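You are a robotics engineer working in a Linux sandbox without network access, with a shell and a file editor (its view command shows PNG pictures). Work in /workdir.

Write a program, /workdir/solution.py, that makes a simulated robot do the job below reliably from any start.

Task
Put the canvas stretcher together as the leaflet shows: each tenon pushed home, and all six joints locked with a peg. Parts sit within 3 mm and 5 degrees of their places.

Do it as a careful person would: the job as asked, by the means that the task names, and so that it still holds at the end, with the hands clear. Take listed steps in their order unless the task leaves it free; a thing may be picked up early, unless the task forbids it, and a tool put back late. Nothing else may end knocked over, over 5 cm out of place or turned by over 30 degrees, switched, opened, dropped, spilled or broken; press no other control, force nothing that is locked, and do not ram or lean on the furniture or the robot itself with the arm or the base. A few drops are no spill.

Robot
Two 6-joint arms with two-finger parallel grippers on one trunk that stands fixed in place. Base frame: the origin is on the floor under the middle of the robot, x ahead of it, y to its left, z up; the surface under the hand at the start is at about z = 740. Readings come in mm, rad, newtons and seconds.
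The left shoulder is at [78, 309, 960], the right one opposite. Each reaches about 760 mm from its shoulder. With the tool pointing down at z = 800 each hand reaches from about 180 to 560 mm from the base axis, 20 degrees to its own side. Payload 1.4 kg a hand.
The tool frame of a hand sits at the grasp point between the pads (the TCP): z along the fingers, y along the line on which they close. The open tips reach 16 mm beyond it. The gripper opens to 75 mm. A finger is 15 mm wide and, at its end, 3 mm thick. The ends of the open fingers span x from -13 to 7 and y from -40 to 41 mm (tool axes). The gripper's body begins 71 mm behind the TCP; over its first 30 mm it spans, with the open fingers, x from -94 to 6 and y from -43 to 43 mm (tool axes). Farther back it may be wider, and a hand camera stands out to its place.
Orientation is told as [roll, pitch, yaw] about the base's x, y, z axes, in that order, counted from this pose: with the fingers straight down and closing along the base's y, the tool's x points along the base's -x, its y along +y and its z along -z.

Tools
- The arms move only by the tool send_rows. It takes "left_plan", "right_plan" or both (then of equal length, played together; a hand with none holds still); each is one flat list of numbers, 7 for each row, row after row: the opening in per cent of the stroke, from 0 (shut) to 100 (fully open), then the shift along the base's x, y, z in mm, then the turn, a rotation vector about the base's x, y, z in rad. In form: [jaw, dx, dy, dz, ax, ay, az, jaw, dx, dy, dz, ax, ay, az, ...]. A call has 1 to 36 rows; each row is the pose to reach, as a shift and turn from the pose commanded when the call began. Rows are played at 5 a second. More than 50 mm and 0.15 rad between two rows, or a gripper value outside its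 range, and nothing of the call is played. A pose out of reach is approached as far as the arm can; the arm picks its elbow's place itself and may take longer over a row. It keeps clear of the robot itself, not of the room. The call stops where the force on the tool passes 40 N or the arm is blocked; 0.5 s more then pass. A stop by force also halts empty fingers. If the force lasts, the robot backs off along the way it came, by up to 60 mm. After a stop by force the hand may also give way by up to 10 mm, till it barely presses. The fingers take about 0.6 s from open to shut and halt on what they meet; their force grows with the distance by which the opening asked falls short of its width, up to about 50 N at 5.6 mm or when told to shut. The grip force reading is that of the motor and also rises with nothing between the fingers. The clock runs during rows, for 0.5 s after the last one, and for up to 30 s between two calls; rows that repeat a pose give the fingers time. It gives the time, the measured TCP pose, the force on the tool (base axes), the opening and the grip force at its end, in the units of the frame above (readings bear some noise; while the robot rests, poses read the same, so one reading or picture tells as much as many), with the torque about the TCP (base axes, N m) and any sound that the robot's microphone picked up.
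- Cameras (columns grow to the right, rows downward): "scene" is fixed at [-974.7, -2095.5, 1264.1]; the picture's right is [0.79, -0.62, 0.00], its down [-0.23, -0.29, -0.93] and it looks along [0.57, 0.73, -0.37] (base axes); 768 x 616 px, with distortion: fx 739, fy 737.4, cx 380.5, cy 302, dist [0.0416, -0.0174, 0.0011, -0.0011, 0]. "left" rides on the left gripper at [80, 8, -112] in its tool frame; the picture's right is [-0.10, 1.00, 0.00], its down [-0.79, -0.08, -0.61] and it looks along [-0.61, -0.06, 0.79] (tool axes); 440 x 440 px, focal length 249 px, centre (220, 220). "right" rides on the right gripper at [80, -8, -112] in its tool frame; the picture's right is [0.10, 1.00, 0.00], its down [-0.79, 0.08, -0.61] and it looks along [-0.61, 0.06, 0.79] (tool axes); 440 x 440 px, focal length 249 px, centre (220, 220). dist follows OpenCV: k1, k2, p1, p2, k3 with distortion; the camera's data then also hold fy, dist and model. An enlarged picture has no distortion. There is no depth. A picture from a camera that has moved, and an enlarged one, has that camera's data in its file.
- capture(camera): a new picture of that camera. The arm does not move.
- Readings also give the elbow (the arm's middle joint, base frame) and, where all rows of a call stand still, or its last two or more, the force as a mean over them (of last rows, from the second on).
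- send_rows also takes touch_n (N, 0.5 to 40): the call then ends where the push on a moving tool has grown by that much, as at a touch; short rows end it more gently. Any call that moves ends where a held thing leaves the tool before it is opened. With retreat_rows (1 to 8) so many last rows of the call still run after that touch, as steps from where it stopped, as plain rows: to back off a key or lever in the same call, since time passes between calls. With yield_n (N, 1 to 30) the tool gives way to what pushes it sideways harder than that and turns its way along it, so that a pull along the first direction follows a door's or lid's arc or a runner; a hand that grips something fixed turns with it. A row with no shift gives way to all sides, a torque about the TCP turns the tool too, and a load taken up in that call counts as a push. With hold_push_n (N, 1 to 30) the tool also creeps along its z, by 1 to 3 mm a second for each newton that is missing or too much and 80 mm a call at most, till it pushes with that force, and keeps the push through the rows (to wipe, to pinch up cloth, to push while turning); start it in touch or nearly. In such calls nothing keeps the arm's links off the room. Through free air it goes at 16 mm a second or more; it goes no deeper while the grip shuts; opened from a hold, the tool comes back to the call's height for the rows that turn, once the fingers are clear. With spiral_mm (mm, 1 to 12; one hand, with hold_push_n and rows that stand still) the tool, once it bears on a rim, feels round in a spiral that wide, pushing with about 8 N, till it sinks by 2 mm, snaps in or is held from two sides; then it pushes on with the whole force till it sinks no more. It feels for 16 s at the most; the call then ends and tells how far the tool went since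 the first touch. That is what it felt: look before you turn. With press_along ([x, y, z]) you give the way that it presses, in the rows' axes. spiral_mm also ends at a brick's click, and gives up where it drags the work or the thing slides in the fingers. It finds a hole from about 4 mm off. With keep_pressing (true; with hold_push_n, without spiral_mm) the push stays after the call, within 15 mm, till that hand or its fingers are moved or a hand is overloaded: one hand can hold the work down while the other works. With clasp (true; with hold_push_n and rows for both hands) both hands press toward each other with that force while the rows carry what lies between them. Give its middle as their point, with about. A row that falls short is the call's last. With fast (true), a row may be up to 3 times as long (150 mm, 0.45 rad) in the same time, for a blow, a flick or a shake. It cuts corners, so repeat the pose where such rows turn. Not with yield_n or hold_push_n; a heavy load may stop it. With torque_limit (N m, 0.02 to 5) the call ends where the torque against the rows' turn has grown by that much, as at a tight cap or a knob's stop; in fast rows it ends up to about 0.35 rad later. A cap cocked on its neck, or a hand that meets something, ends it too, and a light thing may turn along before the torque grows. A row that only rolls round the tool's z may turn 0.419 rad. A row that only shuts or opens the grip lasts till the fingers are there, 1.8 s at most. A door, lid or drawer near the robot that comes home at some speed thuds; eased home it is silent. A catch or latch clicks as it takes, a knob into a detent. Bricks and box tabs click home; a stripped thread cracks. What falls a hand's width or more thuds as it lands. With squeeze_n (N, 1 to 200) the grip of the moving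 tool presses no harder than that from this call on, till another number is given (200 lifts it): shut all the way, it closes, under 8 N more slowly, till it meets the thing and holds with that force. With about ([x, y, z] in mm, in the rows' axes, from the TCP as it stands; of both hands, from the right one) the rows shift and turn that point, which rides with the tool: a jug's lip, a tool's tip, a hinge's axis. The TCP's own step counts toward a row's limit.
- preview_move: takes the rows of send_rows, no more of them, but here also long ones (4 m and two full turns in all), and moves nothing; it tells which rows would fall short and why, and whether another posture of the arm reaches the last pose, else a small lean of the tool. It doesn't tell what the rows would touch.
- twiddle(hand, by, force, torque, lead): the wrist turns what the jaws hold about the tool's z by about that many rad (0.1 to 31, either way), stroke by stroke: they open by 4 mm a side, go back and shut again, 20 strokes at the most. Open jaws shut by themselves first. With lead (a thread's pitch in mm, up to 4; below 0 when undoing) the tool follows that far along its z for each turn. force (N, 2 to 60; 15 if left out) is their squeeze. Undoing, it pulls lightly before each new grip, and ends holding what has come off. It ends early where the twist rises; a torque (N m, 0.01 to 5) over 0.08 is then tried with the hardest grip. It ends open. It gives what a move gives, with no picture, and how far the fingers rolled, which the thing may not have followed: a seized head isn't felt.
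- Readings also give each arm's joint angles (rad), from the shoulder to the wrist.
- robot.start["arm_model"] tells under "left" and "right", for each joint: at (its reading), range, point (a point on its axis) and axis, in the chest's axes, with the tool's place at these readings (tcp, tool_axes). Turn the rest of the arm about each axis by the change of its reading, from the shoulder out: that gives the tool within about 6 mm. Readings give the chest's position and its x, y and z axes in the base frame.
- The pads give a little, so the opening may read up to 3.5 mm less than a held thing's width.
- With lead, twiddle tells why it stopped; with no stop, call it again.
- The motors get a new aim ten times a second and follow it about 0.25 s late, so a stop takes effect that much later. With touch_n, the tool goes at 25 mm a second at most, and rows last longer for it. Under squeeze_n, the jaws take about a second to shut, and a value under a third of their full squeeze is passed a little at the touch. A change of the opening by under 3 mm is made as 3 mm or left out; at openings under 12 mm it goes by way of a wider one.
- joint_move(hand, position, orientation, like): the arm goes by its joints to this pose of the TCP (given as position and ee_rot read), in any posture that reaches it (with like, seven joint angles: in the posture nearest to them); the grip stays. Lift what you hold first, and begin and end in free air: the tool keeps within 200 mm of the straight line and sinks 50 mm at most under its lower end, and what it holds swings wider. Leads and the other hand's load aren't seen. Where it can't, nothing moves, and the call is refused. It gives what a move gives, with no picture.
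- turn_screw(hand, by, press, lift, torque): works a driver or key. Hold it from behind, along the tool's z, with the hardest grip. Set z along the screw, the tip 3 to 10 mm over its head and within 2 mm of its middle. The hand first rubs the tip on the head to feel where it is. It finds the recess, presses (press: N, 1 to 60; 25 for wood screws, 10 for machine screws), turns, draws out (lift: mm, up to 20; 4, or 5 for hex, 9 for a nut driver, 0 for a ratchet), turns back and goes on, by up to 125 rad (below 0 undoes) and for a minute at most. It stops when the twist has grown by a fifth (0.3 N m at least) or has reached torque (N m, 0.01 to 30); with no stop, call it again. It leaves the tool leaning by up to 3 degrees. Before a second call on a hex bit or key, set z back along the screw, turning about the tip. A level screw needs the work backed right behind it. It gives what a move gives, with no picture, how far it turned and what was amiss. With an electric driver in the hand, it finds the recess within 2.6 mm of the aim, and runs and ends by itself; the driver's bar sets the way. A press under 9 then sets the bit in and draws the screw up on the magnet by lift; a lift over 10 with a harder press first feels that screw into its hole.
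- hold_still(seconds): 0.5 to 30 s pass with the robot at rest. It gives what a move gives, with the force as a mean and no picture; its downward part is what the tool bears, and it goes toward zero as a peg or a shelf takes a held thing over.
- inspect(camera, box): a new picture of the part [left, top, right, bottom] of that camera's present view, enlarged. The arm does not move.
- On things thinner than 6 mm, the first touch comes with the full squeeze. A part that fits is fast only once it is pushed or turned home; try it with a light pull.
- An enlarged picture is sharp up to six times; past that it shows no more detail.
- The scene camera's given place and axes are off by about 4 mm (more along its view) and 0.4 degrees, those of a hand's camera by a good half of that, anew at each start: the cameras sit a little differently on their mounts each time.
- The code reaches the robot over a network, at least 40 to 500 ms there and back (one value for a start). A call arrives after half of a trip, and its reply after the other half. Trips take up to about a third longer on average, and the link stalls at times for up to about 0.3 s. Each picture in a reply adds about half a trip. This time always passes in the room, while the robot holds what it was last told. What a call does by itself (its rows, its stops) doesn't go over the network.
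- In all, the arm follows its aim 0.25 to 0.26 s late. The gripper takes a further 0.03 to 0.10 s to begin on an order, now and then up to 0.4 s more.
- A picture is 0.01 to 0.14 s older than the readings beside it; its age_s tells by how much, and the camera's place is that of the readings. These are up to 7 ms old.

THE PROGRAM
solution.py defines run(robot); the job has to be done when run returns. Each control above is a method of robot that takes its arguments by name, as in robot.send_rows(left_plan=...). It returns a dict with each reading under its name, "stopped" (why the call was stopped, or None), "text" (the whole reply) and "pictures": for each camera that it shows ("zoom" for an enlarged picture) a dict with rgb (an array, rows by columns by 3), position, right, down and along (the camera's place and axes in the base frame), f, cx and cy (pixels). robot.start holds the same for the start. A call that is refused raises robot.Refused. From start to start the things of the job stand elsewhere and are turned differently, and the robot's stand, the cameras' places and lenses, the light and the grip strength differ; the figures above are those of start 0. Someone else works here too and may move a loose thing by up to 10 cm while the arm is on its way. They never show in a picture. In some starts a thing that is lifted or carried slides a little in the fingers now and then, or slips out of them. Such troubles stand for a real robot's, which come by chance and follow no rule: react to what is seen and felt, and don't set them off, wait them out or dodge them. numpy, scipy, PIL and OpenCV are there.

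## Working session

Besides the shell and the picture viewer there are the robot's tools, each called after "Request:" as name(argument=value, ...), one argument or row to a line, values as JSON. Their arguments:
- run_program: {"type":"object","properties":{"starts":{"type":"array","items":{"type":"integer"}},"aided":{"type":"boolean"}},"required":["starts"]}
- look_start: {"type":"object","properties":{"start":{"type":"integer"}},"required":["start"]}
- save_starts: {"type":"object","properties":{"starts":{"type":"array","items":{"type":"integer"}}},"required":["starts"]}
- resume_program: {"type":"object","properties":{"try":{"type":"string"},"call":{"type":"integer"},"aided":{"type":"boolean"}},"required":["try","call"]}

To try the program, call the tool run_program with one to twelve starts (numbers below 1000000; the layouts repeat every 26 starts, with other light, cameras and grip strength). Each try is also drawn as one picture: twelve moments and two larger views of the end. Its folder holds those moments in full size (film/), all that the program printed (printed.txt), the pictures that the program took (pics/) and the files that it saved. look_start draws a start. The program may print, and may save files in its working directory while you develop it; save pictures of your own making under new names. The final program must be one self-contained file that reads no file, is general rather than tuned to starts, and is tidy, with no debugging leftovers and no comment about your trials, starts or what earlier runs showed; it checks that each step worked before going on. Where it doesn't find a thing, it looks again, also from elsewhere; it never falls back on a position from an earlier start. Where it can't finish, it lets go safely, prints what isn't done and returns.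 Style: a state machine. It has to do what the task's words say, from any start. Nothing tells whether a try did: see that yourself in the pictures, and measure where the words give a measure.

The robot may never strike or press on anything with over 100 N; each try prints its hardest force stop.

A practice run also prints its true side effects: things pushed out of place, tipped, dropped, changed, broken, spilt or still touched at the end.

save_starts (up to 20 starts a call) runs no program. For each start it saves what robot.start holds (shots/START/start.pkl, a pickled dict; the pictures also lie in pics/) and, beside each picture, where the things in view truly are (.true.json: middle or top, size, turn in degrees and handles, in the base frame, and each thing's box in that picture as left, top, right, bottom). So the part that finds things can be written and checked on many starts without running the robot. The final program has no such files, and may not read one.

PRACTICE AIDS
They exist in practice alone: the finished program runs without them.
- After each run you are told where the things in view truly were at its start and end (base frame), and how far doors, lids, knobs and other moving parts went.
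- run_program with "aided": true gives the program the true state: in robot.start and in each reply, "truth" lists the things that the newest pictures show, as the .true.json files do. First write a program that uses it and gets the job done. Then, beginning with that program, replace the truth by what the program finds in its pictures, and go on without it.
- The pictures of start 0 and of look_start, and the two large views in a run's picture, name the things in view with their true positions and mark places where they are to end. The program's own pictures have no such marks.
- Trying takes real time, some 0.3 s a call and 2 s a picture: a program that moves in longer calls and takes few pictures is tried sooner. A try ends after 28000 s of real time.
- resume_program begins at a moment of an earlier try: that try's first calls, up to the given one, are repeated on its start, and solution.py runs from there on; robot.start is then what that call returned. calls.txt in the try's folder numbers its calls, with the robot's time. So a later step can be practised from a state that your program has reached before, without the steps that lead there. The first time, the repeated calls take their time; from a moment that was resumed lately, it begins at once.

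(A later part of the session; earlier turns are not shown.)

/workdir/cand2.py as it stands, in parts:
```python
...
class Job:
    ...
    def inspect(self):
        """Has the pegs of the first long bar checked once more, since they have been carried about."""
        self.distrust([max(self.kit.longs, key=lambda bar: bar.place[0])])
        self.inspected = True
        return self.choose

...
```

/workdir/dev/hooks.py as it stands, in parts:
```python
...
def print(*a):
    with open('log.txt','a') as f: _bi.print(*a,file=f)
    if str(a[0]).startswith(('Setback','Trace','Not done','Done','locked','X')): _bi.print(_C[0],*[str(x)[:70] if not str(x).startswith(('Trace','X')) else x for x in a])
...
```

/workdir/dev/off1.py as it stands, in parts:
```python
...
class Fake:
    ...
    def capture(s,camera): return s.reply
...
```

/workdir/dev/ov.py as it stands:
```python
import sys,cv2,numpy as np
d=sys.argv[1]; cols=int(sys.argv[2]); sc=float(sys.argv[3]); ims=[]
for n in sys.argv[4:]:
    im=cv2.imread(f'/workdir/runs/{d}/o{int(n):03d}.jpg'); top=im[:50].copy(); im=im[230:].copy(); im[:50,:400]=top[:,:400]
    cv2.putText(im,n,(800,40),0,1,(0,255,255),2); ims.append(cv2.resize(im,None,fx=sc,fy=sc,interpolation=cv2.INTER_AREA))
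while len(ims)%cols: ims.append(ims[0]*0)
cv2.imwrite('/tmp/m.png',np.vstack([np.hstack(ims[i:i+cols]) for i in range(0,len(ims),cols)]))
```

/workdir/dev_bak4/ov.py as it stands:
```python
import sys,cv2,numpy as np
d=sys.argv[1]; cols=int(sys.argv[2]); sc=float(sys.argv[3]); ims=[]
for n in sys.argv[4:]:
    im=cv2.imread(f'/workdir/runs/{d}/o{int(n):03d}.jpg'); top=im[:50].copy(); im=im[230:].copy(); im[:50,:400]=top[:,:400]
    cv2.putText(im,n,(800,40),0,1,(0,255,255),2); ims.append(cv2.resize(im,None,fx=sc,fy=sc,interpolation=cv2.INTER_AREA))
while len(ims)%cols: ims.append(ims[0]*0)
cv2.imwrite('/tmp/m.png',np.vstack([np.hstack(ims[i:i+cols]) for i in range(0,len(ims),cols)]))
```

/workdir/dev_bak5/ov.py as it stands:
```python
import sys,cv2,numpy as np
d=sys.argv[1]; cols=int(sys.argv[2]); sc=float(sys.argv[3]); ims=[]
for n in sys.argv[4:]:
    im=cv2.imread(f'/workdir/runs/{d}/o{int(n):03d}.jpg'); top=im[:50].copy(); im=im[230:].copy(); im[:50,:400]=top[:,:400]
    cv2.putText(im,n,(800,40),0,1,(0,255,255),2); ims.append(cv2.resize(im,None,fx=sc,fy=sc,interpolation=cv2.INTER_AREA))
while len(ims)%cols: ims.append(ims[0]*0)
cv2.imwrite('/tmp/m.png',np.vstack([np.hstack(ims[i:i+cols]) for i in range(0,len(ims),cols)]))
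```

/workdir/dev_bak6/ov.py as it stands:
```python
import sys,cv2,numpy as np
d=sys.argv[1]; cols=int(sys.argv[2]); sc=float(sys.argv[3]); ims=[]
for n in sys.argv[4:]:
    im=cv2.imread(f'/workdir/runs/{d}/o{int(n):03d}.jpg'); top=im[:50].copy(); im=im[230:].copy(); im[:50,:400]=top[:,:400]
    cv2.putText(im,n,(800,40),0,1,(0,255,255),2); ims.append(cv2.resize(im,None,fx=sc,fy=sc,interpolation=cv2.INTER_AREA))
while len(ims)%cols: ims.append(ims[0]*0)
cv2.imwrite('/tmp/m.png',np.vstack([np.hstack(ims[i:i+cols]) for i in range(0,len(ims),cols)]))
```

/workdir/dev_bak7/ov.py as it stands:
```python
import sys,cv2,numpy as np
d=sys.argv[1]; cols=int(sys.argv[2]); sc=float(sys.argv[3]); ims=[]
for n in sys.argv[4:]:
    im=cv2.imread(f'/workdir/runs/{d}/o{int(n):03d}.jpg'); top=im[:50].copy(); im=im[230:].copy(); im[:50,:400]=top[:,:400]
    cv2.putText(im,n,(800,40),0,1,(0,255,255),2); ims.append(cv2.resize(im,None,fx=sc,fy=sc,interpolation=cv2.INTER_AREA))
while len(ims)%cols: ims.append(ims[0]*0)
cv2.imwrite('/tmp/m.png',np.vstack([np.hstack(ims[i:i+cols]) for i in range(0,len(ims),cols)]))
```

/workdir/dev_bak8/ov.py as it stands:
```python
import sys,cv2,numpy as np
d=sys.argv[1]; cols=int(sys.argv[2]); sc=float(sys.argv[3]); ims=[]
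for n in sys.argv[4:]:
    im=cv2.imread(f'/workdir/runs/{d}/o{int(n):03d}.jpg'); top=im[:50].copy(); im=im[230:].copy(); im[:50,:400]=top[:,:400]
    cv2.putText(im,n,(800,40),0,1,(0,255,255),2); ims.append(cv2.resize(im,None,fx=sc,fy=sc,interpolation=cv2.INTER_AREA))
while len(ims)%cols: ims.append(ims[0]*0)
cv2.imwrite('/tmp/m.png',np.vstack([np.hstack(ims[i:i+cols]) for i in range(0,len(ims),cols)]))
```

```bash
cd /workdir && cat dev/p4_arm.py && ls runs | tail -15 && cat dev/hooks.py && cat dev/sum.sh dev/stat.sh dev/resume.sh
```

```text
# ---------------------------------------------------------------- arms

FULL_GAP = 75.0
FIRM, LIGHT = 200, 10                                       # squeeze of the fingers, N
PAD = np.array([-1.0, 0.0, 13.0])                           # where the fingers pinch, in the tool frame
TIP = np.array([5.0, 0.0, 16.0])
SAFE_Z = BAR_TOP + 68                                       # a hand this high clears all parts, also with a peg in it
PLAY = spread(1.3, 0.3, 1.3, 0.3)                           # of the tool's pose, beyond what joint offsets account for
WANDER = np.radians(0.07) ** 2 / 100                        # of the joint offsets, for each mm of way
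SWING = np.array([1, -1, 1, -1, 1, 1]) * 0.022              # overcomes the joints' friction
STIFFNESS = np.array([80, 80, 80, 10, 10, 10]) * 1000.0     # N mm a rad


class Arm:
    def __init__(self, robot, world, side):
        self.robot, self.world, self.side = robot, world, side
        self.chain, self.mount, self.sign = Chain(robot.start, side), MOUNTS[side], 1 if side == "left" else -1
        self.error, self.jaw = np.zeros(12), FULL_GAP
        self.off_centre = 0.0                               # of the line on which the fingers meet, as the camera sees it
        self.take_readings(robot.start)
        self.aim, self.sag = self.read, np.zeros(6)         # the pose last commanded; what a load takes off it
        offsets = np.linalg.inv(np.eye(6) / np.radians(2.2) ** 2 + self.jacobian[:3].T @ self.jacobian[:3] / 8.0 ** 2)
        self.block = world.new_block(block_diag(offsets, PLAY))
        world.arms.append(self)

    @property
    def place(self):
        return self.pose[:3, 3]

    @property
    def camera(self):
        return self.pose @ self.mount

    @property
    def held(self):
        return [part for part in self.world.parts if part.holder is self]

    @property
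    def other(self):
        return next(arm for arm in self.world.arms if arm is not self)

    def pinches(self, part):
        return -3.5 < self.gap - part.span(self.pose) < 1.5

    def take_readings(self, reply):
        angles = Rotation.from_euler("xyz", reply[self.side + "_ee_rot"]).as_matrix()
        self.read = pose(angles @ TOOL_DOWN, reply[self.side + "_position"])
        self.q = self.chain.solve(self.read)
        self.gap, self.force = reply[self.side + "_finger_gap"], np.array(reply[self.side + "_ft_force"])
        self.set_error(self.error)

    def set_error(self, error):
        """The true tool pose is the one read, bent by the joint offsets and moved by the play."""
        bent, self.jacobian = self.chain.forward(self.q + error[:6])
        self.error, self.pose = error, nudged(bent, error[6:])

    def unsettle(self, way):
        """The farther the arm has gone, the less is known of its errors."""
        kept, play = np.exp(-way / 300), slice(self.block.start + 6, self.block.stop)
        self.world.remap(play, kept * np.eye(len(self.world.cov))[play])
        self.world.cov[self.block, self.block] += block_diag(np.eye(6) * WANDER * way, (1 - kept ** 2) * PLAY)
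        self.set_error(np.r_[self.error[:6], kept * self.error[6:]])

    def reading_for(self, T):
        """The pose that will be read when the tool truly is at T."""
        return self.chain.bent(nudged(T, -self.error[6:]), -self.error[:6])

    def strain(self, T):
        """Grows as a pose brings the joints near their limits; endless when it is out of reach."""
        room = self.chain.room(self.chain.solve(T) - self.error[:6])
        return 0.1 / min(room, 0.6) if room > 0.06 else np.inf

    def reaches(self, poses):
        """Whether the arm can go through these poses, one after the other."""
        angles = np.array([self.chain.solve(T) for T in poses]) - self.error[:6]
        return min(map(self.chain.room, angles)) > 0.04 and (np.abs(np.diff(angles, axis=0)) < 1.5).all()

    def give(self, force, point):
        """How far the soft joints give when the tool exerts this force at a point."""
        return self.jacobian.T @ np.r_[force, np.cross(point - self.place, force)] / STIFFNESS

    def shivering(self, poses, sizes):
        return [self.chain.bent(T, SWING * size * (-1) ** i) for i, (T, size) in enumerate(zip(poses, sizes))]

    def aim_for(self, T):
        return nudged(self.reading_for(T), self.sag)

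    def play(self, aims, **options):
        """Sends a list of commanded poses."""
        for start in range(0, len(aims), 36):
            piece = aims[start:start + 36]
            rows = [float(v) for T in piece for v in (100 * self.jaw / FULL_GAP, *step_between(self.aim, T))]
            reply = self.robot.send_rows(**{self.side + "_plan": rows}, **options)
            for arm in self.world.arms:
                before = arm.read
                arm.take_readings(reply)
                arm.unsettle(distance(before, arm.read, 150) + 8 * (arm is self))
            trouble = reply["stopped"] or next((row for row in reply["text"].splitlines() if "out of reach" in row), None)
            self.aim = self.read if trouble else piece[-1]
            if trouble:
                raise Setback(trouble)

    def move(self, *goals, jaw=None, pace=30.0):
        """Goes in straight lines through true poses."""
        self.jaw = self.jaw if jaw is None else jaw
        self.play(self.rows_to(goals, pace) + [self.aim_for(goals[-1])])

    def rows_to(self, goals, pace):
        poses = [self.aim]
        for T in goals:
            poses += line(poses[-1], self.aim_for(T), pace)
        return poses[1:]

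    def settle(self, T, pace=30.0, trust=1.0):
        """Ends a move with a shake that dies down, which frees the joints from friction, and learns what is left over."""
        poses = self.rows_to([T], pace)
        self.play(poses + self.shivering(poses[-1:] * 14, np.linspace(1, 0, 14)))
        left_over = trust * step_between(nudged(self.read, self.sag), self.aim)
        if self.held:
            self.sag = self.sag + left_over
            self.sag[2] = max(self.sag[2], -1.5)            # more than that is the board bearing the load
        else:
            self.aim = nudged(self.aim, -left_over)

    def creep(self, poses, forces=None):
        """Follows true poses with a slight shiver, so that the tool keeps to them and yields to a guiding slope."""
        aims = [self.aim_for(T) for T in poses]
        if forces is not None:
            aims = [self.chain.bent(T, self.give(force, apply(self.pose, PAD))) for T, force in zip(aims, forces)]
        rows = self.shivering(aims, [0.55] * len(aims))
        self.play(line(self.aim, rows[0]) + rows[1:] + aims[-1:])

    def travel(self, T, **options):
        """Goes up, across with all joints moving evenly, and down to T."""
        start, end = (shifted(P, UP * max(0, SAFE_Z - P[2, 3])) for P in (self.pose, T))
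        a, b = self.chain.solve(start), self.chain.solve(end)
        shares = np.linspace(0, 1, int(max(np.abs(b - a).max() / 0.075, distance(start, end, 0) / 25)) + 2)
        across = [self.chain.forward(a + (b - a) * share)[0] for share in shares[1:-1]]
        lowest = min(start[2, 3], end[2, 3])
        self.move(start, *(shifted(P, UP * max(0, lowest - P[2, 3])) for P in across), end, T, **{"pace": 40, **options})

    def set_jaw(self, jaw, squeeze=FIRM):
        self.jaw = jaw
        self.play([self.aim] * (4 if squeeze == FIRM else 7), squeeze_n=squeeze)

    def press(self, goal, point, direction, forces):
        """Presses a point of the tool with each of the forces in turn, keeping it on its line; yields after each."""
        goal, bias = self.reading_for(goal), np.linalg.solve(self.jacobian, self.sag)
        for force in forces:
            miss = step_between(self.read, goal)
            miss[:3] -= direction * (miss[:3] @ direction)
            bias += 0.4 * np.linalg.solve(self.jacobian, miss)
            self.unsettle(100)
            self.ramp(self.chain.bent(goal, self.give(force * direction, apply(self.pose, point)) + bias))
            yield force

    def ramp(self, aim):
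        self.play(line(self.aim, aim, 8) + [aim] * 3)

    def ease_off(self):
        self.ramp(self.read)

    def picture(self, centre=None, zoom=1.0):
        """A picture of the whole view, or enlarged round a point."""
        plain = self.robot.start["pictures"][self.side]
        if centre is None:
            data = self.robot.capture(camera=self.side)["pictures"][self.side]
        else:
            size, (x, y, z) = len(plain["rgb"]), apply(inverse(self.camera), centre)
            half = int(size / 2 / zoom)
            u, v = (int(np.clip(size / 2 + plain["f"] * c / max(z, 1), half, size - half)) for c in (x, y))
            data = self.robot.inspect(camera=self.side, box=[u - half, v - half, u + half, v + half])["pictures"]["zoom"]
        other = self.other
        housing = [HAND_BODY, np.vstack([apply(other.mount, CAMERA_BOX), (0, 0, -150)])]
        hidden = [apply(inverse(self.mount), hull + (0, self.off_centre, 0)) for hull in finger_hulls(self.gap)]
        hidden += [apply(inverse(self.camera) @ other.pose, hull) for hull in finger_hulls(other.gap) + housing]
        return Picture(data, plain["f"], hidden)

057_start61660
057_start61844
057_start62027
off0
off11
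off13
off15
off17
off19
off2
off21
off4
off5
off7
off9

import pickle as _pk, traceback as _tb, inspect as _ins
_C=[0]; _T=[0.0]; _PICS=True; _TRUTH={}
import builtins as _bi
def print(*a):
    with open('log.txt','a') as f: _bi.print(*a,file=f)
    if str(a[0]).startswith(('Setback','Trace','Not done','Done','locked','X')): _bi.print(_C[0],*[str(x)[:70] if not str(x).startswith(('Trace','X')) else x for x in a])
class _Rob:
    def __init__(s,r): s._r=r; s.start=r.start; s.Refused=r.Refused
    def __getattr__(s,n):
        if n.startswith('_'): raise AttributeError(n)
        f=getattr(s._r,n)
        def g(**k):
            _C[0]+=1; r=f(**k); _T[0]=r.get('time',_T[0])
            if r.get('truth'): _TRUTH['last']=r['truth']
            if r.get('stopped'): print('   STOP',r['stopped'])
            elif 'short' in r['text']: print('   TEXT',[l for l in r['text'].splitlines() if 'short' in l])
            return r
        return g
class _P(_pk.Pickler):
    def persistent_id(s,o):
        if isinstance(o,_Rob): return 'robot'
        if isinstance(o,Shape): return 'shape:'+[k for k in SHAPES if SHAPES[k] is o][0]
        if isinstance(o,type) and globals().get(o.__name__) is o and o.__module__==Part.__module__: return 'class:'+o.__name__
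def _load(data,robot):
    import io
    class U(_pk.Unpickler):
        def persistent_load(s,i): return robot if i=='robot' else SHAPES[i[6:]] if i.startswith('shape:') else globals()[i[6:]]
    return U(io.BytesIO(data)).load()
_STATE=None; _LN=[]
import warnings; warnings.filterwarnings('ignore',message='Gimbal')
def _caller():
    return '<'.join(f.function for f in _ins.stack(0)[2:6] if f.function not in ('w','<lambda>','run','_sv','_tk','servo','_l'))
_look=Hands.look
def _l(s,arm,needed=(),centre=None,zoom=1.0):
    pics=[]; op=arm.picture
    arm.picture=lambda *a: pics.append(op(*a)) or pics[-1]
    try: return _look(s,arm,needed,centre,zoom)
    finally:
        del arm.picture
        if pics:
            tag=arm.side[0].upper()+' '+_caller()
            n=list(needed); ALWAYS[:]=n; _N[0]+=1
            if _PICS: cv2.imwrite('o%03d.jpg'%_N[0],cv2.putText(draw(pics[0],s.world),tag,(5,40),0,0.8,(0,255,0),2)[...,::-1],[1,85])
            print(' ',_N[0],tag,sights(s.world),*(['rel',show(inverse(n[0].pose)@n[1].pose),'F',arm.force] if len(n)==2 else ['EYE',show(inverse(_LN[0].pose)@_LN[1].pose),'%d/%.2f'%s.world.sight([_LN[1]])] if zoom==6 and _LN else []))
            if len(n)==2: _LN[:]=n
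Hands.look=_l
_sort=Hands.sort_out
def _so(s,arm,pic,needed):
    _sort(s,arm,pic,needed); print('   SORTED OUT, lost:',[pname(s.world,p) for p in s.world.parts if p.lost])
Hands.sort_out=_so
_servo=Hands.servo
def _sv(s,arm,goal,*a,**k):
    r=_servo(s,arm,goal,*a,**k); m=step_between(arm.pose,goal()); (r<(a[1] if len(a)>1 else 1e9) or print('        servo failed',m[:3],np.degrees(m[3:]),'sag',arm.sag[:3])); return r
Hands.servo=_sv
def _wrap(name):
    f=getattr(Job,name)
    def w(s,*a):
        d=[]
        for x in a:
            if isinstance(x,Part): d.append(pname(s.world,x)+show(x.pose))
            elif isinstance(x,Leg): d.append('%s hold %s -> %s'%(x.grip.arm.side,show(x.grip.hold),show(x.goal)))
            elif isinstance(x,list) and isinstance(x[0],np.ndarray): d.append(show(x[0]))
            elif isinstance(x,list): d.append(pname(s.world,x[0])+'+%d'%(len(x)-1)+show(x[0].pose))
            elif isinstance(x,np.ndarray) and x.ndim==2: d.append(show(x))
            else: d.append(str(x))
        if name=='choose':
            with open('state%04d.pkl'%_C[0],'wb') as _f: _P(_f).dump((s,_N[0],_C[0],s.world.arms[0].robot.start['pictures']['left']['f'],s.world.arms[0].robot.start['pictures']['right']['f']))
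            for b in s.kit.longs:
                g=[s.kit.member_in(b,i) for i in range(3)]
                if any(g): d.append(pname(s.world,b)+show(b.pose)+' gaps '+' '.join('%.1f'%s.kit.gap(m,b,i) if m else '-' for i,m in enumerate(g))+' pegs '+' '.join('%.1f'%(s.kit.peg_in(b,i).place[2]-b.hole(i)[2]) if s.kit.peg_in(b,i) else '-' for i in range(3)))
        print('== call %d t %.0f %s'%(_C[0],_T[0],name),*d)
        return f(s,*((a) if name!='choose' else ()))
    setattr(Job,name,w)
for _n in ('survey','choose','move','lay','fit','lock','finish','recover','check_seam','check_peg','press_peg','inspect','seek','topple','drag','rescue'):
    if hasattr(Job,_n): _wrap(_n)
_ms=Hands.measure_seam
def _m(s,arm,bar,i):
    g=_ms(s,arm,bar,i); print('     seam %.1f believed %.1f'%(g,s.kit.gap(s.kit.member_in(bar,i),bar,i))); return g
Hands.measure_seam=_m
_mp=Hands.measure_peg
def _m2(s,*a):
    g=_mp(s,*a); print('     peg height %.1f'%g); return g
Hands.measure_peg=_m2
_ff=World.find_fallen
def _f2(s,parts,joined,views,doubt):
    T,sc=_ff(s,parts,joined,views,doubt); print('     fallen',pname(s,parts[0]),doubt,show(T),'%.3f'%sc); return T,sc
World.find_fallen=_f2
_fi=World.find
def _f3(s,arm,pic,parts,*a):
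    r=_fi(s,arm,pic,parts,*a)
    if r: print('     found',pname(s,parts[0]),show(parts[0].pose),'%d %.2f'%s.sight(parts))
    return r
World.find=_f3
_ch=Hands.check_hold
def _c(s,arm,part):
    T=part.T; _ch(s,arm,part); m=step_between(T,part.T)
    if np.linalg.norm(m[:3])>1.5 or np.linalg.norm(m[3:5])>0.03: print('     SLID',pname(s.world,part),m[:3],np.degrees(m[3:]),arm.gap)
Hands.check_hold=_c
_take=Hands.take
def _tk(s,grip,body,*a):
    print('     take',pname(s.world,body[0]),grip.arm.side,show(grip.hold)); _take(s,grip,body,*a); print('     gap',grip.arm.gap,'in hand',show(inverse(body[0].T)))
Hands.take=_tk
def run(robot):
    try:
        rb=_Rob(robot)
        if _STATE is None: return Job(rb).run()
        import base64,zlib
        job,_N[0],_C[0],fl,fr=_load(zlib.decompress(base64.b64decode(_STATE)),rb)
        rb.start=dict(pictures={'left':dict(f=fl,rgb=np.zeros((440,440,3))),'right':dict(f=fr,rgb=np.zeros((440,440,3)))})
        fresh=Job.survey; first=[1]
        def sv(s): return s.choose if first and first.pop() else fresh(s)
        Job.survey=sv
        if '_tweak' in globals(): _tweak(job)
        job.run()
    except Exception: print(_tb.format_exc())
#!/bin/bash
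# short summary of a run
grep "==\|  peg h\|  fallen\|  found\|  seam\|Setb\|STOP\|servo f\|SLID\|lost: \['\|Traceback\|Error" $(ls runs/$1/log.txt runs/$1/printed.txt 2>/dev/null | head -1) | grep -v "choose" | sed -E 's/ \| -?0\.0 -?0\.0//g; s/ 761\.0//g; s/\.[0-9]//g; s/== call //; s/ hold \[([-0-9]+) 0 10 \| 180 ([0-9]+) ([-0-9]+)\]/ o\1 t\2 f\3/' | cut -c1-${2:-130}
#!/bin/bash
for d in runs/$1_start*; do echo "$(basename $d) looks $(grep -cE '^  [0-9]+ [LR] ' $d/log.txt) sorted $(grep -c 'SORTED' $d/log.txt) lost $(grep -c "lost: \['" $d/log.txt) weak $(grep -oE '[Lsr][0-9]:[0-9]{2,}/0\.[0-6]' $d/log.txt | wc -l) servo $(grep -c 'servo failed' $d/log.txt) setbacks $(grep -c Setback $d/log.txt) $(tail -1 $d/log.txt | cut -c1-12)"; done
#!/bin/bash
# usage: resume.sh RUN CALL [extra files]
cd /workdir; r=$1; c=$2; shift 2
python3 -c "
import base64,zlib
print('_STATE=%r'%base64.b64encode(zlib.compress(open('runs/$r/state%04d.pkl'%$c,'rb').read())))" > /tmp/state.py
dev/build.sh dev/dbg.py dev/hooks.py /tmp/state.py "$@"
```

```bash
cd /workdir && d=$(ls -d runs/057*61844*) && echo $d && ls $d | head -20 && sed -n 100,125p $d/log.txt | cut -c1-400; sed -n 158,172p $d/calls.txt | cut -c1-400
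```

```text
runs/057_start61844
calls.txt
film
film.png
log.txt
o001.jpg
o002.jpg
o003.jpg
o004.jpg
o005.jpg
o006.jpg
o007.jpg
o008.jpg
o009.jpg
o010.jpg
o011.jpg
o012.jpg
o013.jpg
o014.jpg
o015.jpg
o016.jpg
  62 R take s3:108/0.99(25/1.0)
  63 R take<join<fit s3:83/0.99(27/1.0)
     gap 39.7 in hand [-53.8 -2.0 12.4 | 180.0 16.2 179.8]
  64 L holding_down<__enter__<join<fit L1:89/1.00(11/1.0)
  65 L holding_down<__enter__ L1:91/1.00(12/1.0)
  66 L watch<join<fit L1:88/1.00(13/1.0) s3:61/0.98(10/1.0) rel [133.2 147.6 -0.6 | -0.1 0.2 90.3] F [-0.8  0.5 15.5]
  67 R watch<join<fit L1:52/1.00(11/1.0) s3:85/0.99(28/1.0) rel [131.5 147.4 -0.5 | -0.0 0.3 90.3] F [-1.8 -0.1 -0.3]
  68 L watch<enter L1:88/1.00(13/1.0) s3:62/1.00(8/1.0) rel [130.1 136.7 0.4 | -0.2 0.4 90.0] F [-1.   0.9 16.2]
  69 R watch<enter L1:87/1.00(40/1.0) s3:82/0.99(25/1.0) rel [130.8 136.8 0.2 | -0.2 0.4 89.9] F [-0.4 -0.6  0.4]
  70 L watch<enter L1:89/1.00(13/1.0) s3:59/1.00(9/1.0) rel [130.0 138.0 -0.5 | 0.1 0.3 90.0] F [-0.3  0.9 16. ]
  71 R watch<enter L1:86/1.00(39/1.0) s3:81/0.98(25/1.0) rel [129.0 137.8 -0.4 | 0.1 0.2 90.0] F [-1.  -0.4  0.4]
  72 L watch<push<enter<join L1:89/1.00(13/1.0) s3:60/1.00(4/1.0) rel [128.3 114.9 -0.1 | 0.1 0.2 90.5] F [-0.6 -0.1 16.3]
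  73 R watch<push<enter<join L1:124/1.00(41/1.0) s3:40/0.99(1/0.7) rel [129.5 115.0 -0.5 | 0.1 0.2 90.4] F [3.3 0.7 3.4]
   STOP stopped in row 20 (left hand): the force on the tool passed its limit at 40 N (the readings are from after the stop); the commanded pose is now the measured one
   TEXT ['left hand out of reach, approached as far as the arm can: row 13 (row 13: the arm would meet the other arm; short by 4.0 mm and 0.017 rad)']
Setback: left hand out of reach, approached as far as the arm can: row 13 (row 13: the arm would meet the other arm; short by 4.0 mm and 0.017 rad)
== call 169 t 389 recover
== call 172 t 394 choose L1[428.7 -1.3 761.0 | -0.0 -0.0 -92.6] gaps 0.8 - 0.5 pegs - - -
== call 172 t 394 lay br5[567.4 364.8 761.0 | 0.0 0.0 178.1] [572.6 -7.8 761.0 | -0.0 0.0 -2.6]
== call 172 t 394 move br5+0[567.4 364.8 761.0 | 0.0 0.0 178.1] left hold [0.0 0.0 10.5 | 180.0 40.0 -0.0] -> [572.6 -7.8 761.0 | 0.0 -0.0 177.4]
     take br5 left [0.0 0.0 10.5 | 180.0 40.0 -0.0]
  74 L take<carry<move br5:78/1.00(12/1.0)
  75 L take bd0:48/0.85(11/0.4) br5:94/1.00(9/1.0)
  76 L take br5:100/0.95(27/0.8)
  77 L take<carry<move br5:86/0.97(27/0.9)
     gap 27.2 in hand [0.3 0.5 11.8 | 179.8 39.9 -0.3]
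158 364.5 s capture
159 368.6 s send_rows
160 369.0 s capture
161 369.7 s capture
162 373.8 s send_rows
163 374.2 s capture
164 374.9 s capture
165 379.4 s send_rows
166 379.8 s capture
167 380.5 s capture
168 385.5 s send_rows
169 389.0 s send_rows
170 390.3 s send_rows
171 392.1 s send_rows
172 393.8 s send_rows
```

```bash
cd /workdir && python3 dev/ov.py 057_start61844 2 1.0 70 71 72 73 && cat runs/057_start61844/printed.txt | head -30
```

```text
169 Setback: left hand out of reach, approached as far as the arm can: row 13 (row 
663 Done: all six joints are closed and locked.
```

View /tmp/m.png

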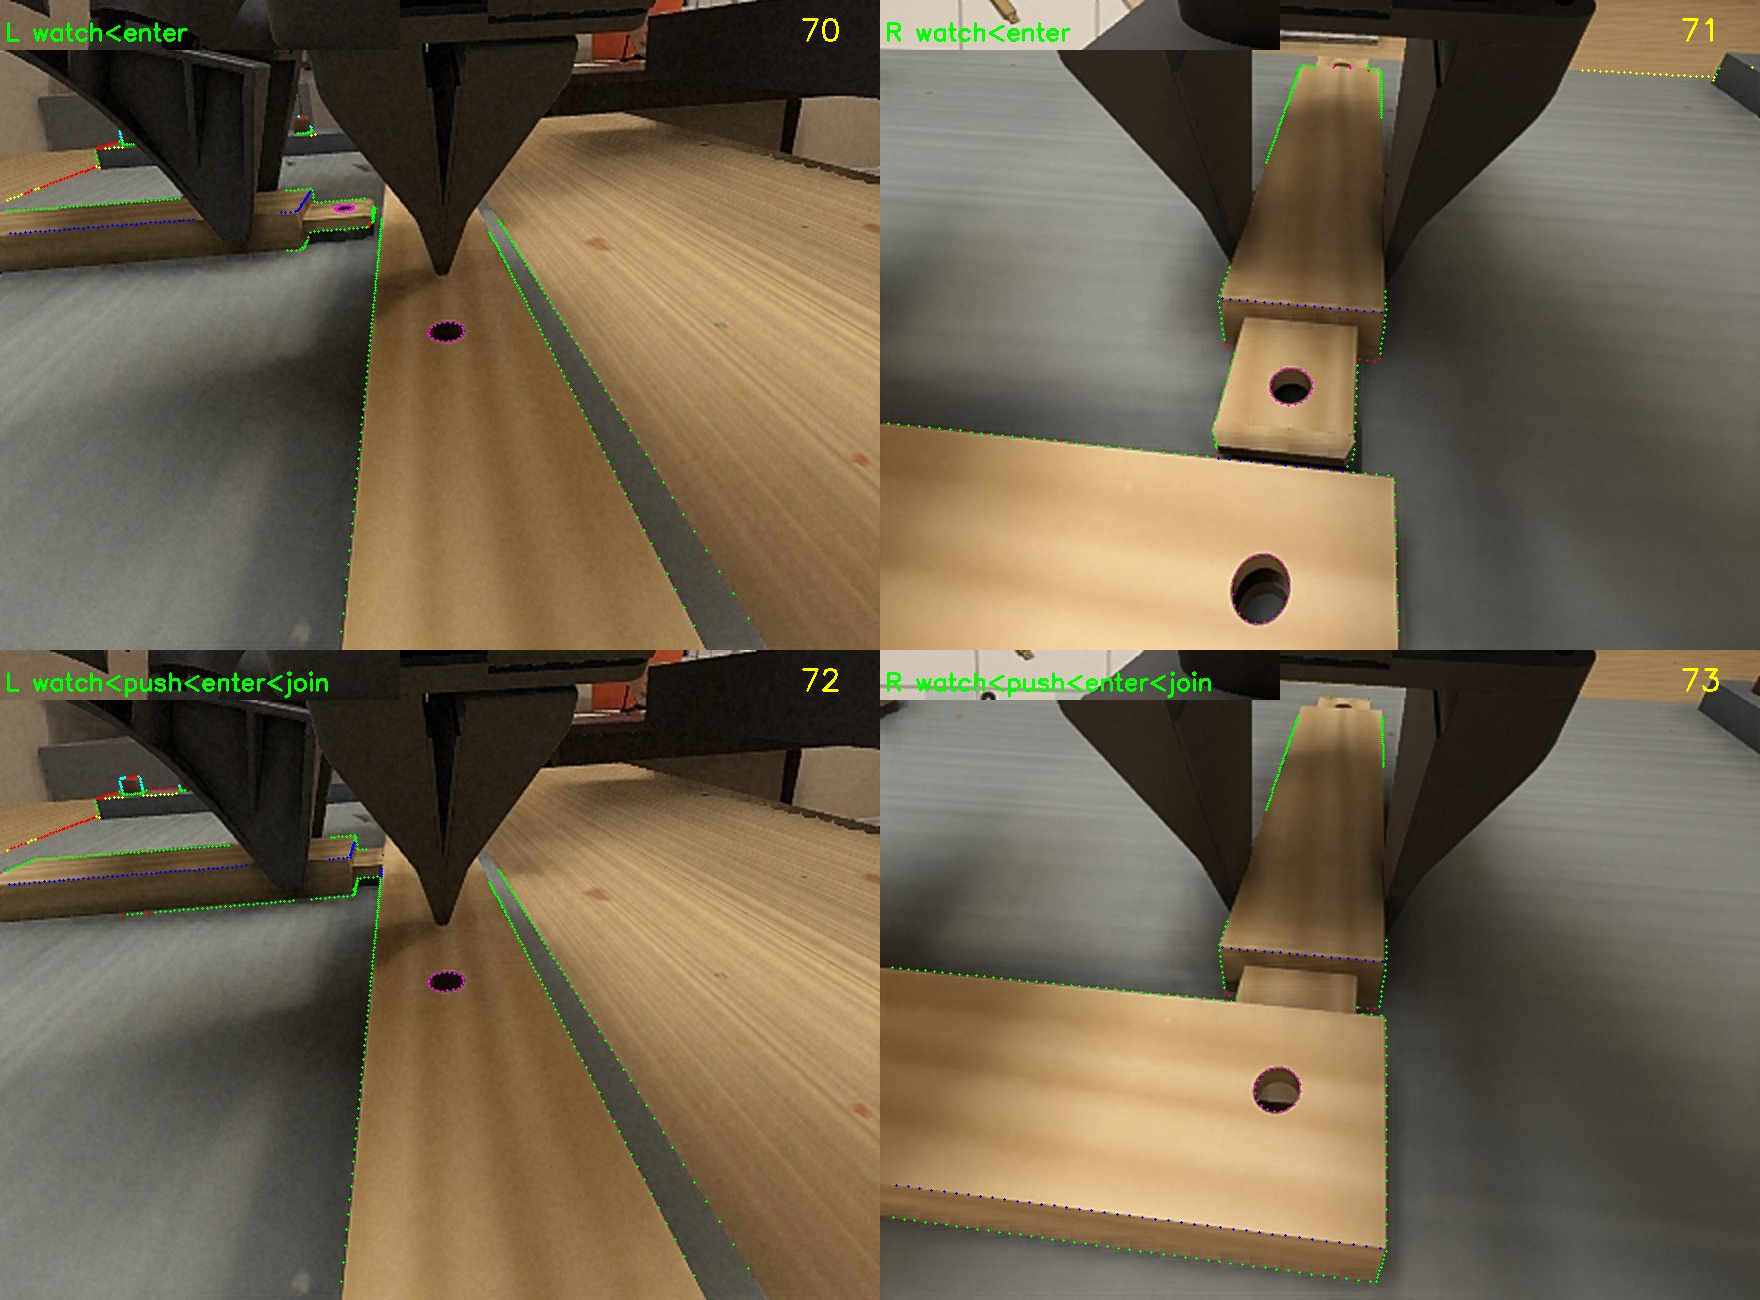

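```bash
cd /workdir && grep -H "STOP\|TEXT" runs/0[345]*_start*/log.txt | sed -E 's/\(the readings.*//' | cut -c1-220 | tail -50; ls runs/057_start61844/film runs/057_start61844 | grep -v "^o[0-9]\|^state" | head -40
```

```text
runs/030_start0/log.txt:   STOP stopped in row 16 (left hand): the held thing left the tool; the commanded pose is now the measured one
runs/030_start3/log.txt:   STOP stopped in row 4 (left hand): the held thing left the tool; the commanded pose is now the measured one
runs/030_start3/log.txt:   STOP stopped in row 6 (left hand): the held thing left the tool; the commanded pose is now the measured one
runs/032_start3/log.txt:   STOP stopped in row 3 (right hand): the force on the tool passed its limit at 41 N 
runs/035_start2/log.txt:   STOP stopped in row 5 (right hand): the held thing left the tool; the commanded pose is now the measured one
runs/035_start2/log.txt:   STOP stopped in row 4 (left hand): the held thing left the tool; the commanded pose is now the measured one
runs/035_start9/log.txt:   STOP stopped in row 5 (left hand): the held thing left the tool; the commanded pose is now the measured one
runs/046_start20049/log.txt:   STOP stopped in row 17 (left hand): the held thing left the tool; the commanded pose is now the measured one
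runs/046_start33215/log.txt:   STOP stopped in row 6 (left hand): the held thing left the tool; the commanded pose is now the measured one
runs/046_start36527/log.txt:   STOP stopped in row 5 (left hand): the held thing left the tool; the commanded pose is now the measured one
runs/047_start20049/log.txt:   STOP stopped in row 4 (left hand): the held thing left the tool; the commanded pose is now the measured one
runs/047_start43214/log.txt:   TEXT ['left hand out of reach, approached as far as the arm can: row 5 (row 5: joint 6 at its end (1 is at the shoulder); short by 10.0 mm and 0.105 rad)']
runs/052_start36527/log.txt:   STOP stopped in row 4 (left hand): the held thing left the tool; the commanded pose is now the measured one
runs/052_start43214/log.txt:   STOP stopped in row 4 (right hand): the held thing left the tool; the commanded pose is now the measured one
runs/052_start50112/log.txt:   STOP stopped in row 5 (left hand): the held thing left the tool; the commanded pose is now the measured one
runs/052_start50221/log.txt:   STOP stopped in row 17 (right hand): the held thing left the tool; the commanded pose is now the measured one
runs/052_start50221/log.txt:   STOP stopped in row 5 (left hand): the held thing left the tool; the commanded pose is now the measured one
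runs/055_start31007/log.txt:   TEXT ["right hand out of reach, approached as far as the arm can: row 3 (row 3: the arm can't take that pose from this posture; short by 8.0 mm and 0.017 rad)"]
runs/055_start31007/log.txt:   TEXT ["right hand out of reach, approached as far as the arm can: row 2 (row 2: the arm can't take that pose from this posture; short by 24.0 mm and 0.035 rad)"]
runs/055_start31007/log.txt:   TEXT ["right hand out of reach, approached as far as the arm can: row 1 (row 1: the arm can't take that pose from this posture; short by 9.0 mm and 0.0 rad)"]
runs/055_start31007/log.txt:   TEXT ["right hand out of reach, approached as far as the arm can: row 1 (row 1: the arm can't take that pose from this posture; short by 10.0 mm and 0.0 rad)"]
runs/057_start60376/log.txt:   STOP stopped in row 5 (right hand): the held thing left the tool; the commanded pose is now the measured one
runs/057_start60561/log.txt:   STOP stopped in row 5 (left hand): the held thing left the tool; the commanded pose is now the measured one
runs/057_start61477/log.txt:   STOP stopped in row 5 (left hand): the held thing left the tool; the commanded pose is now the measured one
runs/057_start61844/log.txt:   STOP stopped in row 20 (left hand): the force on the tool passed its limit at 40 N 
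runs/057_start61844/log.txt:   TEXT ['left hand out of reach, approached as far as the arm can: row 13 (row 13: the arm would meet the other arm; short by 4.0 mm and 0.017 rad)']
runs/057_start61844:
calls.txt
film
film.png
log.txt
pics
printed.txt
solution.py

runs/057_start61844/film:
00_0s.png
01_58s.png
02_93s.png
03_172s.png
04_251s.png
05_349s.png
06_485s.png
07_665s.png
08_870s.png
09_1078s.png
10_1259s.png
11_1464s.png
```

```bash
cd /workdir && cat dev/p1_geom.py
```

```text
"""Puts a canvas stretcher together with two soft arms and their hand cameras.

Models of the board, the bars and the pegs are fitted to the edges in each picture; the same fit tells how far the arms
truly are from their readings. A state machine (Job) goes through the leaflet's steps. Lengths are in mm.
"""
from collections import Counter, namedtuple
from contextlib import contextmanager, suppress
from functools import lru_cache, partial
from itertools import combinations, product

import cv2
import numpy as np
from scipy.linalg import block_diag
from scipy.ndimage import gaussian_filter
from scipy.spatial import cKDTree
from scipy.spatial.transform import Rotation


class Setback(Exception):
    """A step did not work out."""


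# ---------------------------------------------------------------- poses

UP = np.array([0.0, 0.0, 1.0])
TOOL_DOWN = np.diag([-1.0, 1.0, -1.0])


def turn(vector):
    return cv2.Rodrigues(np.asarray(vector, float))[0]


def pose(rotation, place=(0, 0, 0)):
    T = np.eye(4)
    T[:3, :3], T[:3, 3] = rotation, place
    return T


def flat(x=0.0, y=0.0, z=0.0, yaw=0.0):
    """A level pose; yaw is in degrees."""
    return pose(turn(UP * np.radians(yaw)), (x, y, z))


def yaw_of(T):
    return np.degrees(np.arctan2(T[1, 0], T[0, 0]))


def inverse(T):
    return pose(T[:3, :3].T, -T[:3, :3].T @ T[:3, 3])


def apply(T, points):
    return np.asarray(points, float) @ T[:3, :3].T + T[:3, 3]


def nudged(T, step):
    """T shifted by step[:3] and turned about its own origin by step[3:], both in the outer axes."""
    return pose(turn(step[3:]) @ T[:3, :3], T[:3, 3] + step[:3])


def shifted(T, shift):
    return pose(T[:3, :3], T[:3, 3] + shift)


def step_between(a, b):
    return np.r_[b[:3, 3] - a[:3, 3], Rotation.from_matrix(b[:3, :3] @ a[:3, :3].T).as_rotvec()]


def distance(a, b, arm=100.0):
    """How far two poses are apart, a turn counting as the way of a point at that arm."""
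    step = step_between(a, b)
    return np.linalg.norm(step[:3]) + arm * np.linalg.norm(step[3:])


def line(a, b, pace=30.0):
    """Poses from a to b, at most pace apart."""
    step = step_between(a, b)
    n = int(max(1, np.ceil(np.linalg.norm(step[:3]) / pace), np.ceil(np.linalg.norm(step[3:]) / 0.1)))
    return [nudged(a, step * (i + 1) / n) for i in range(n)]


def hand_pose(place, yaw, tilt, lean=0.0):
    """Yaw turns the hand about the vertical, tilt points it away from its camera, lean to its left (degrees)."""
    return pose(Rotation.from_euler("ZXY", [yaw, lean, -tilt], degrees=True).as_matrix() @ TOOL_DOWN, place)


def lever(offset):
    """Maps a small step of a body at one point to its step at a point lying offset farther on."""
    M = np.eye(6)
    M[:3, 3:] = np.cross(offset, np.eye(3))
    return M


def both_axes(R):
    return np.kron(np.eye(2), R)


class Chain:
    """Kinematics of an arm: a turn about the vertical, three joints that pitch, a wrist that swings and rolls."""

    AXES = np.eye(3)[[2, 1, 1, 1, 0, 2]]
    LINKS = np.array([(20, 0, 0), (0, 0, 264), (-60, 0, 245), (0, 0, 73.6), (0, 0, 0), (44, 0, 166.6)])
    LOW = np.array([-2.5, -1.53, 0.65, -1.53, -1.53, -2.05])        # the elbow keeps well away from straight
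    HIGH = np.array([2.5, 2.05, 3.05, 1.53, 1.53, 2.05])

    def __init__(self, start, side):
        points = np.array(start["arm_model"][side]["point"])
        self.base = np.r_[points[0, :2], points[1, 2]] + start["chest position"]

    def forward(self, q):
        """The tool's pose and the Jacobian."""
        R, place, points, axes = np.eye(3), self.base, [], []
        for axis, angle, link in zip(self.AXES, q, self.LINKS):
            points.append(place)
            axes.append(R @ axis)
            R = R @ turn(axis * angle)
            place = place + R @ link
        return pose(R, place), np.vstack([np.cross(axes, place - np.array(points)).T, np.transpose(axes)])

    def solve(self, T):
        """The joint angles for a tool pose; out of reach, the arm comes out stretched."""
        wrist = apply(T, -self.LINKS[5]) - self.base
        heading = np.arctan2(wrist[1], wrist[0])
        R = turn(-UP * heading) @ T[:3, :3]
        pitch = np.arctan2(R[0, 2], R[2, 2]) % (2 * np.pi)
        swing, roll = np.arctan2(-R[1, 2], np.hypot(*R[1, :2])), np.arctan2(R[1, 0], R[1, 1])
        shoulder, upper, fore, hand = np.linalg.norm(self.LINKS[:4], axis=1)
        out, up = np.hypot(*wrist[:2]) - shoulder - hand * np.sin(pitch), wrist[2] - hand * np.cos(pitch)
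        bend = np.arccos(np.clip((out ** 2 + up ** 2 - upper ** 2 - fore ** 2) / (2 * upper * fore), -1, 1))
        lift = np.arctan2(out, up) - np.arctan2(fore * np.sin(bend), upper + fore * np.cos(bend))
        elbow = bend - np.arctan2(self.LINKS[2, 0], self.LINKS[2, 2])
        return np.array([heading, lift, elbow, pitch - lift - elbow, swing, roll])

    def room(self, q):
        return min((q - self.LOW).min(), (self.HIGH - q).min())

    def bent(self, T, change):
        """What becomes of a tool pose when the joint angles change."""
        q = self.solve(T)
        return self.forward(q + change)[0] @ inverse(self.forward(q)[0]) @ T
```

```bash
cd /workdir && cat > solution.py <<'EOF'
import numpy as np, cv2
def run(robot):
    print(robot.start['text'][:1800])
    r=robot.capture(camera='scene'); p=r['pictures']['scene']
    pt=np.array([450,-60,860.])-np.array(p['position'])
    z=pt@np.array(p['along']); u=p['cx']+p['f']*(pt@np.array(p['right']))/z; v=p['cy']+p['f']*(pt@np.array(p['down']))/z
    z=robot.inspect(camera='scene',box=[int(u-75),int(v-75),int(u+75),int(v+55)])['pictures']['zoom']
    cv2.imwrite('zs.png',z['rgb'][...,::-1])
    for s in ('left','right'):
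        cv2.imwrite('z%s.png'%s,robot.capture(camera=s)['pictures'][s]['rgb'][...,::-1])
    print(robot.hold_still(seconds=1)['text'][:900])
EOF
grep -n "HAND_BODY\|CAMERA_BOX\|def finger_hulls" -A3 dev/p2_vision.py | head -40
```

```text
99:HAND_BODY = np.array(list(product((-94, 6), (-50, 50), (-240, -68))), float)
100:CAMERA_BOX = np.array(list(product((-19, 19), (-19, 19), (-32, 2))), float)
101-
102-
103:def finger_hulls(gap):
104-    return [(FINGER + [0, gap / 2, 0]) * [1, sign, 1] for sign in (-1, 1)]
105-
106-
```

Request:
resume_program(
  try="057_start61844",
  call=168,
)

```text
start 61844: the program ran to its end; ended at 390 s after 5 calls; force stops 1, the hardest at 40 N; side effects: bar near is still touched; bar right is still touched; picture: runs/058_start61844/film.png
truly, at the start (base frame, mm): long stretcher bar middle [441.0, 35.0, 761.0], turned -91.0 degrees; long stretcher bar middle [560.0, 289.0, 761.0], turned 179.0 degrees; short stretcher bar middle [553.0, -191.0, 761.0], turned -91.0 degrees; short stretcher bar middle [552.0, -276.0, 761.0], turned -91.0 degrees; narrow cross brace middle [561.0, 379.0, 761.0], turned -91.0 degrees; locking peg middle [426.0, -355.0, 768.0], turned -91.0 degrees; locking peg middle [476.0, -355.0, 768.0], turned -91.0 degrees; locking peg middle [526.0, -356.0, 768.0], turned -91.0 degrees; locking peg middle [576.0, -357.0, 768.0], turned -91.0 degrees; locking peg middle [626.0, -357.0, 768.0], turned -91.0 degrees; locking peg middle [676.0, -358.0, 768.0], turned -91.0 degrees
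truly, at the end (base frame, mm): long stretcher bar middle [437.0, 7.0, 761.0], turned -91.0 degrees; long stretcher bar middle [560.0, 289.0, 761.0], turned 179.0 degrees; short stretcher bar middle [538.0, 138.0, 761.0], turned 90.0 degrees; short stretcher bar middle [536.0, -124.0, 763.0], turned -91.0 degrees; narrow cross brace middle [561.0, 379.0, 761.0], turned -91.0 degrees; locking peg middle [426.0, -355.0, 768.0], turned -91.0 degrees; locking peg middle [476.0, -355.0, 768.0], turned -91.0 degrees; locking peg middle [526.0, -356.0, 768.0], turned -91.0 degrees; locking peg middle [576.0, -357.0, 768.0], turned -91.0 degrees; locking peg middle [626.0, -357.0, 768.0], turned -91.0 degrees; locking peg middle [676.0, -358.0, 768.0], turned -91.0 degrees; stretcher work board middle [556.0, 34.0, 755.0], turned -91.0 degrees; small cup painting middle [565.0, -130.0, 420.0], turned -90.0 degrees; small steel dipper middle [395.0, -160.0, 370.0], turned -90.0 degrees; thumb nut middle [395.0, -90.0, 363.0], turned -90.0 degrees; thumb nut middle [395.0, -30.0, 363.0], turned -90.0 degrees
time: 385.5
left_position: [435.9, -21.1, 786.6]
left_ee_rot: [-0.028, -0.639, -1.586]
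left_ft_force: [1.6, -1.0, 2.1]
left_moment: [-0.05, -0.02, -0.02]
left_finger_gap: 0.0
left_finger_force: 38.9
left_joint angles: [0.593, 0.826, 0.0, 1.497, 0.459, 1.03, -0.901]
left_elbow: [237.1, 180.1, 1139.1]
right_position: [481.1, -114.3, 782.9]
right_ee_rot: [0.089, -0.33, -0.082]
right_ft_force: [-2.2, -1.1, -0.2]
right_moment: [-0.02, -0.03, -0.03]
right_finger_gap: 39.9
right_finger_force: 8.7
right_joint angles: [0.398, 0.756, 0.0, 1.59, 0.461, 1.641, 0.454]
right_elbow: [244.9, -221.7, 1152.0]
right joints allow a turn about the tool's z of: [1.571, -0.873]
chest position: [-0.1, 0.0, 960.2]
chest axes: [[1.0, 0.0, 0.0], [0.0, 1.0, 0.0], [0.0, 0.0, 1.0]]
stops so far: 1, the hardest at 40 N
stopped in row 20 (left hand): the force on the tool passed its limit at 40 N (the readings are from after the stop); the commanded pose is now the measured one
time: 389.6
left_position: [435.2, -20.7, 786.6]
left_ee_rot: [-0.031, -0.635, -1.585]
left_ft_force: [-0.6, 0.0, 0.1]
left_mean force: [-0.26, -0.11, 0.57]
left_moment: [-0.06, -0.02, 0.01]
left_finger_gap: 0.0
left_finger_force: 0.1
left_joint angles: [0.593, 0.826, 0.0, 1.496, 0.464, 1.031, -0.901]
left_elbow: [237.1, 180.1, 1139.1]
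right_position: [479.3, -114.8, 782.3]
right_ee_rot: [0.087, -0.323, -0.08]
right_ft_force: [-0.9, -0.2, -0.2]
right_mean force: [-1.85, -0.77, -1.0]
right_moment: [0.02, -0.06, 0.03]
right_finger_gap: 39.7
right_finger_force: 8.5
right_joint angles: [0.398, 0.756, 0.0, 1.59, 0.468, 1.639, 0.454]
right_elbow: [244.9, -221.7, 1152.0]
chest position: [-0.1, 0.0, 960.2]
chest axes: [[1.0, 0.0, 0.0], [0.0, 1.0, 0.0], [0.0, 0.0, 1.0]]
stops so far: 1, the hardest at 40 N
```

```bash
cd /workdir/runs/058_start61844 && python3 -c "
import cv2,numpy as np
a=[cv2.imread(n) for n in ('zs.png','zleft.png','zright.png')]
a=[cv2.resize(x,(int(x.shape[1]*600/x.shape[0]),600)) for x in a]
cv2.imwrite('/tmp/m.png',np.hstack(a))"
```

```text
(no output)
```

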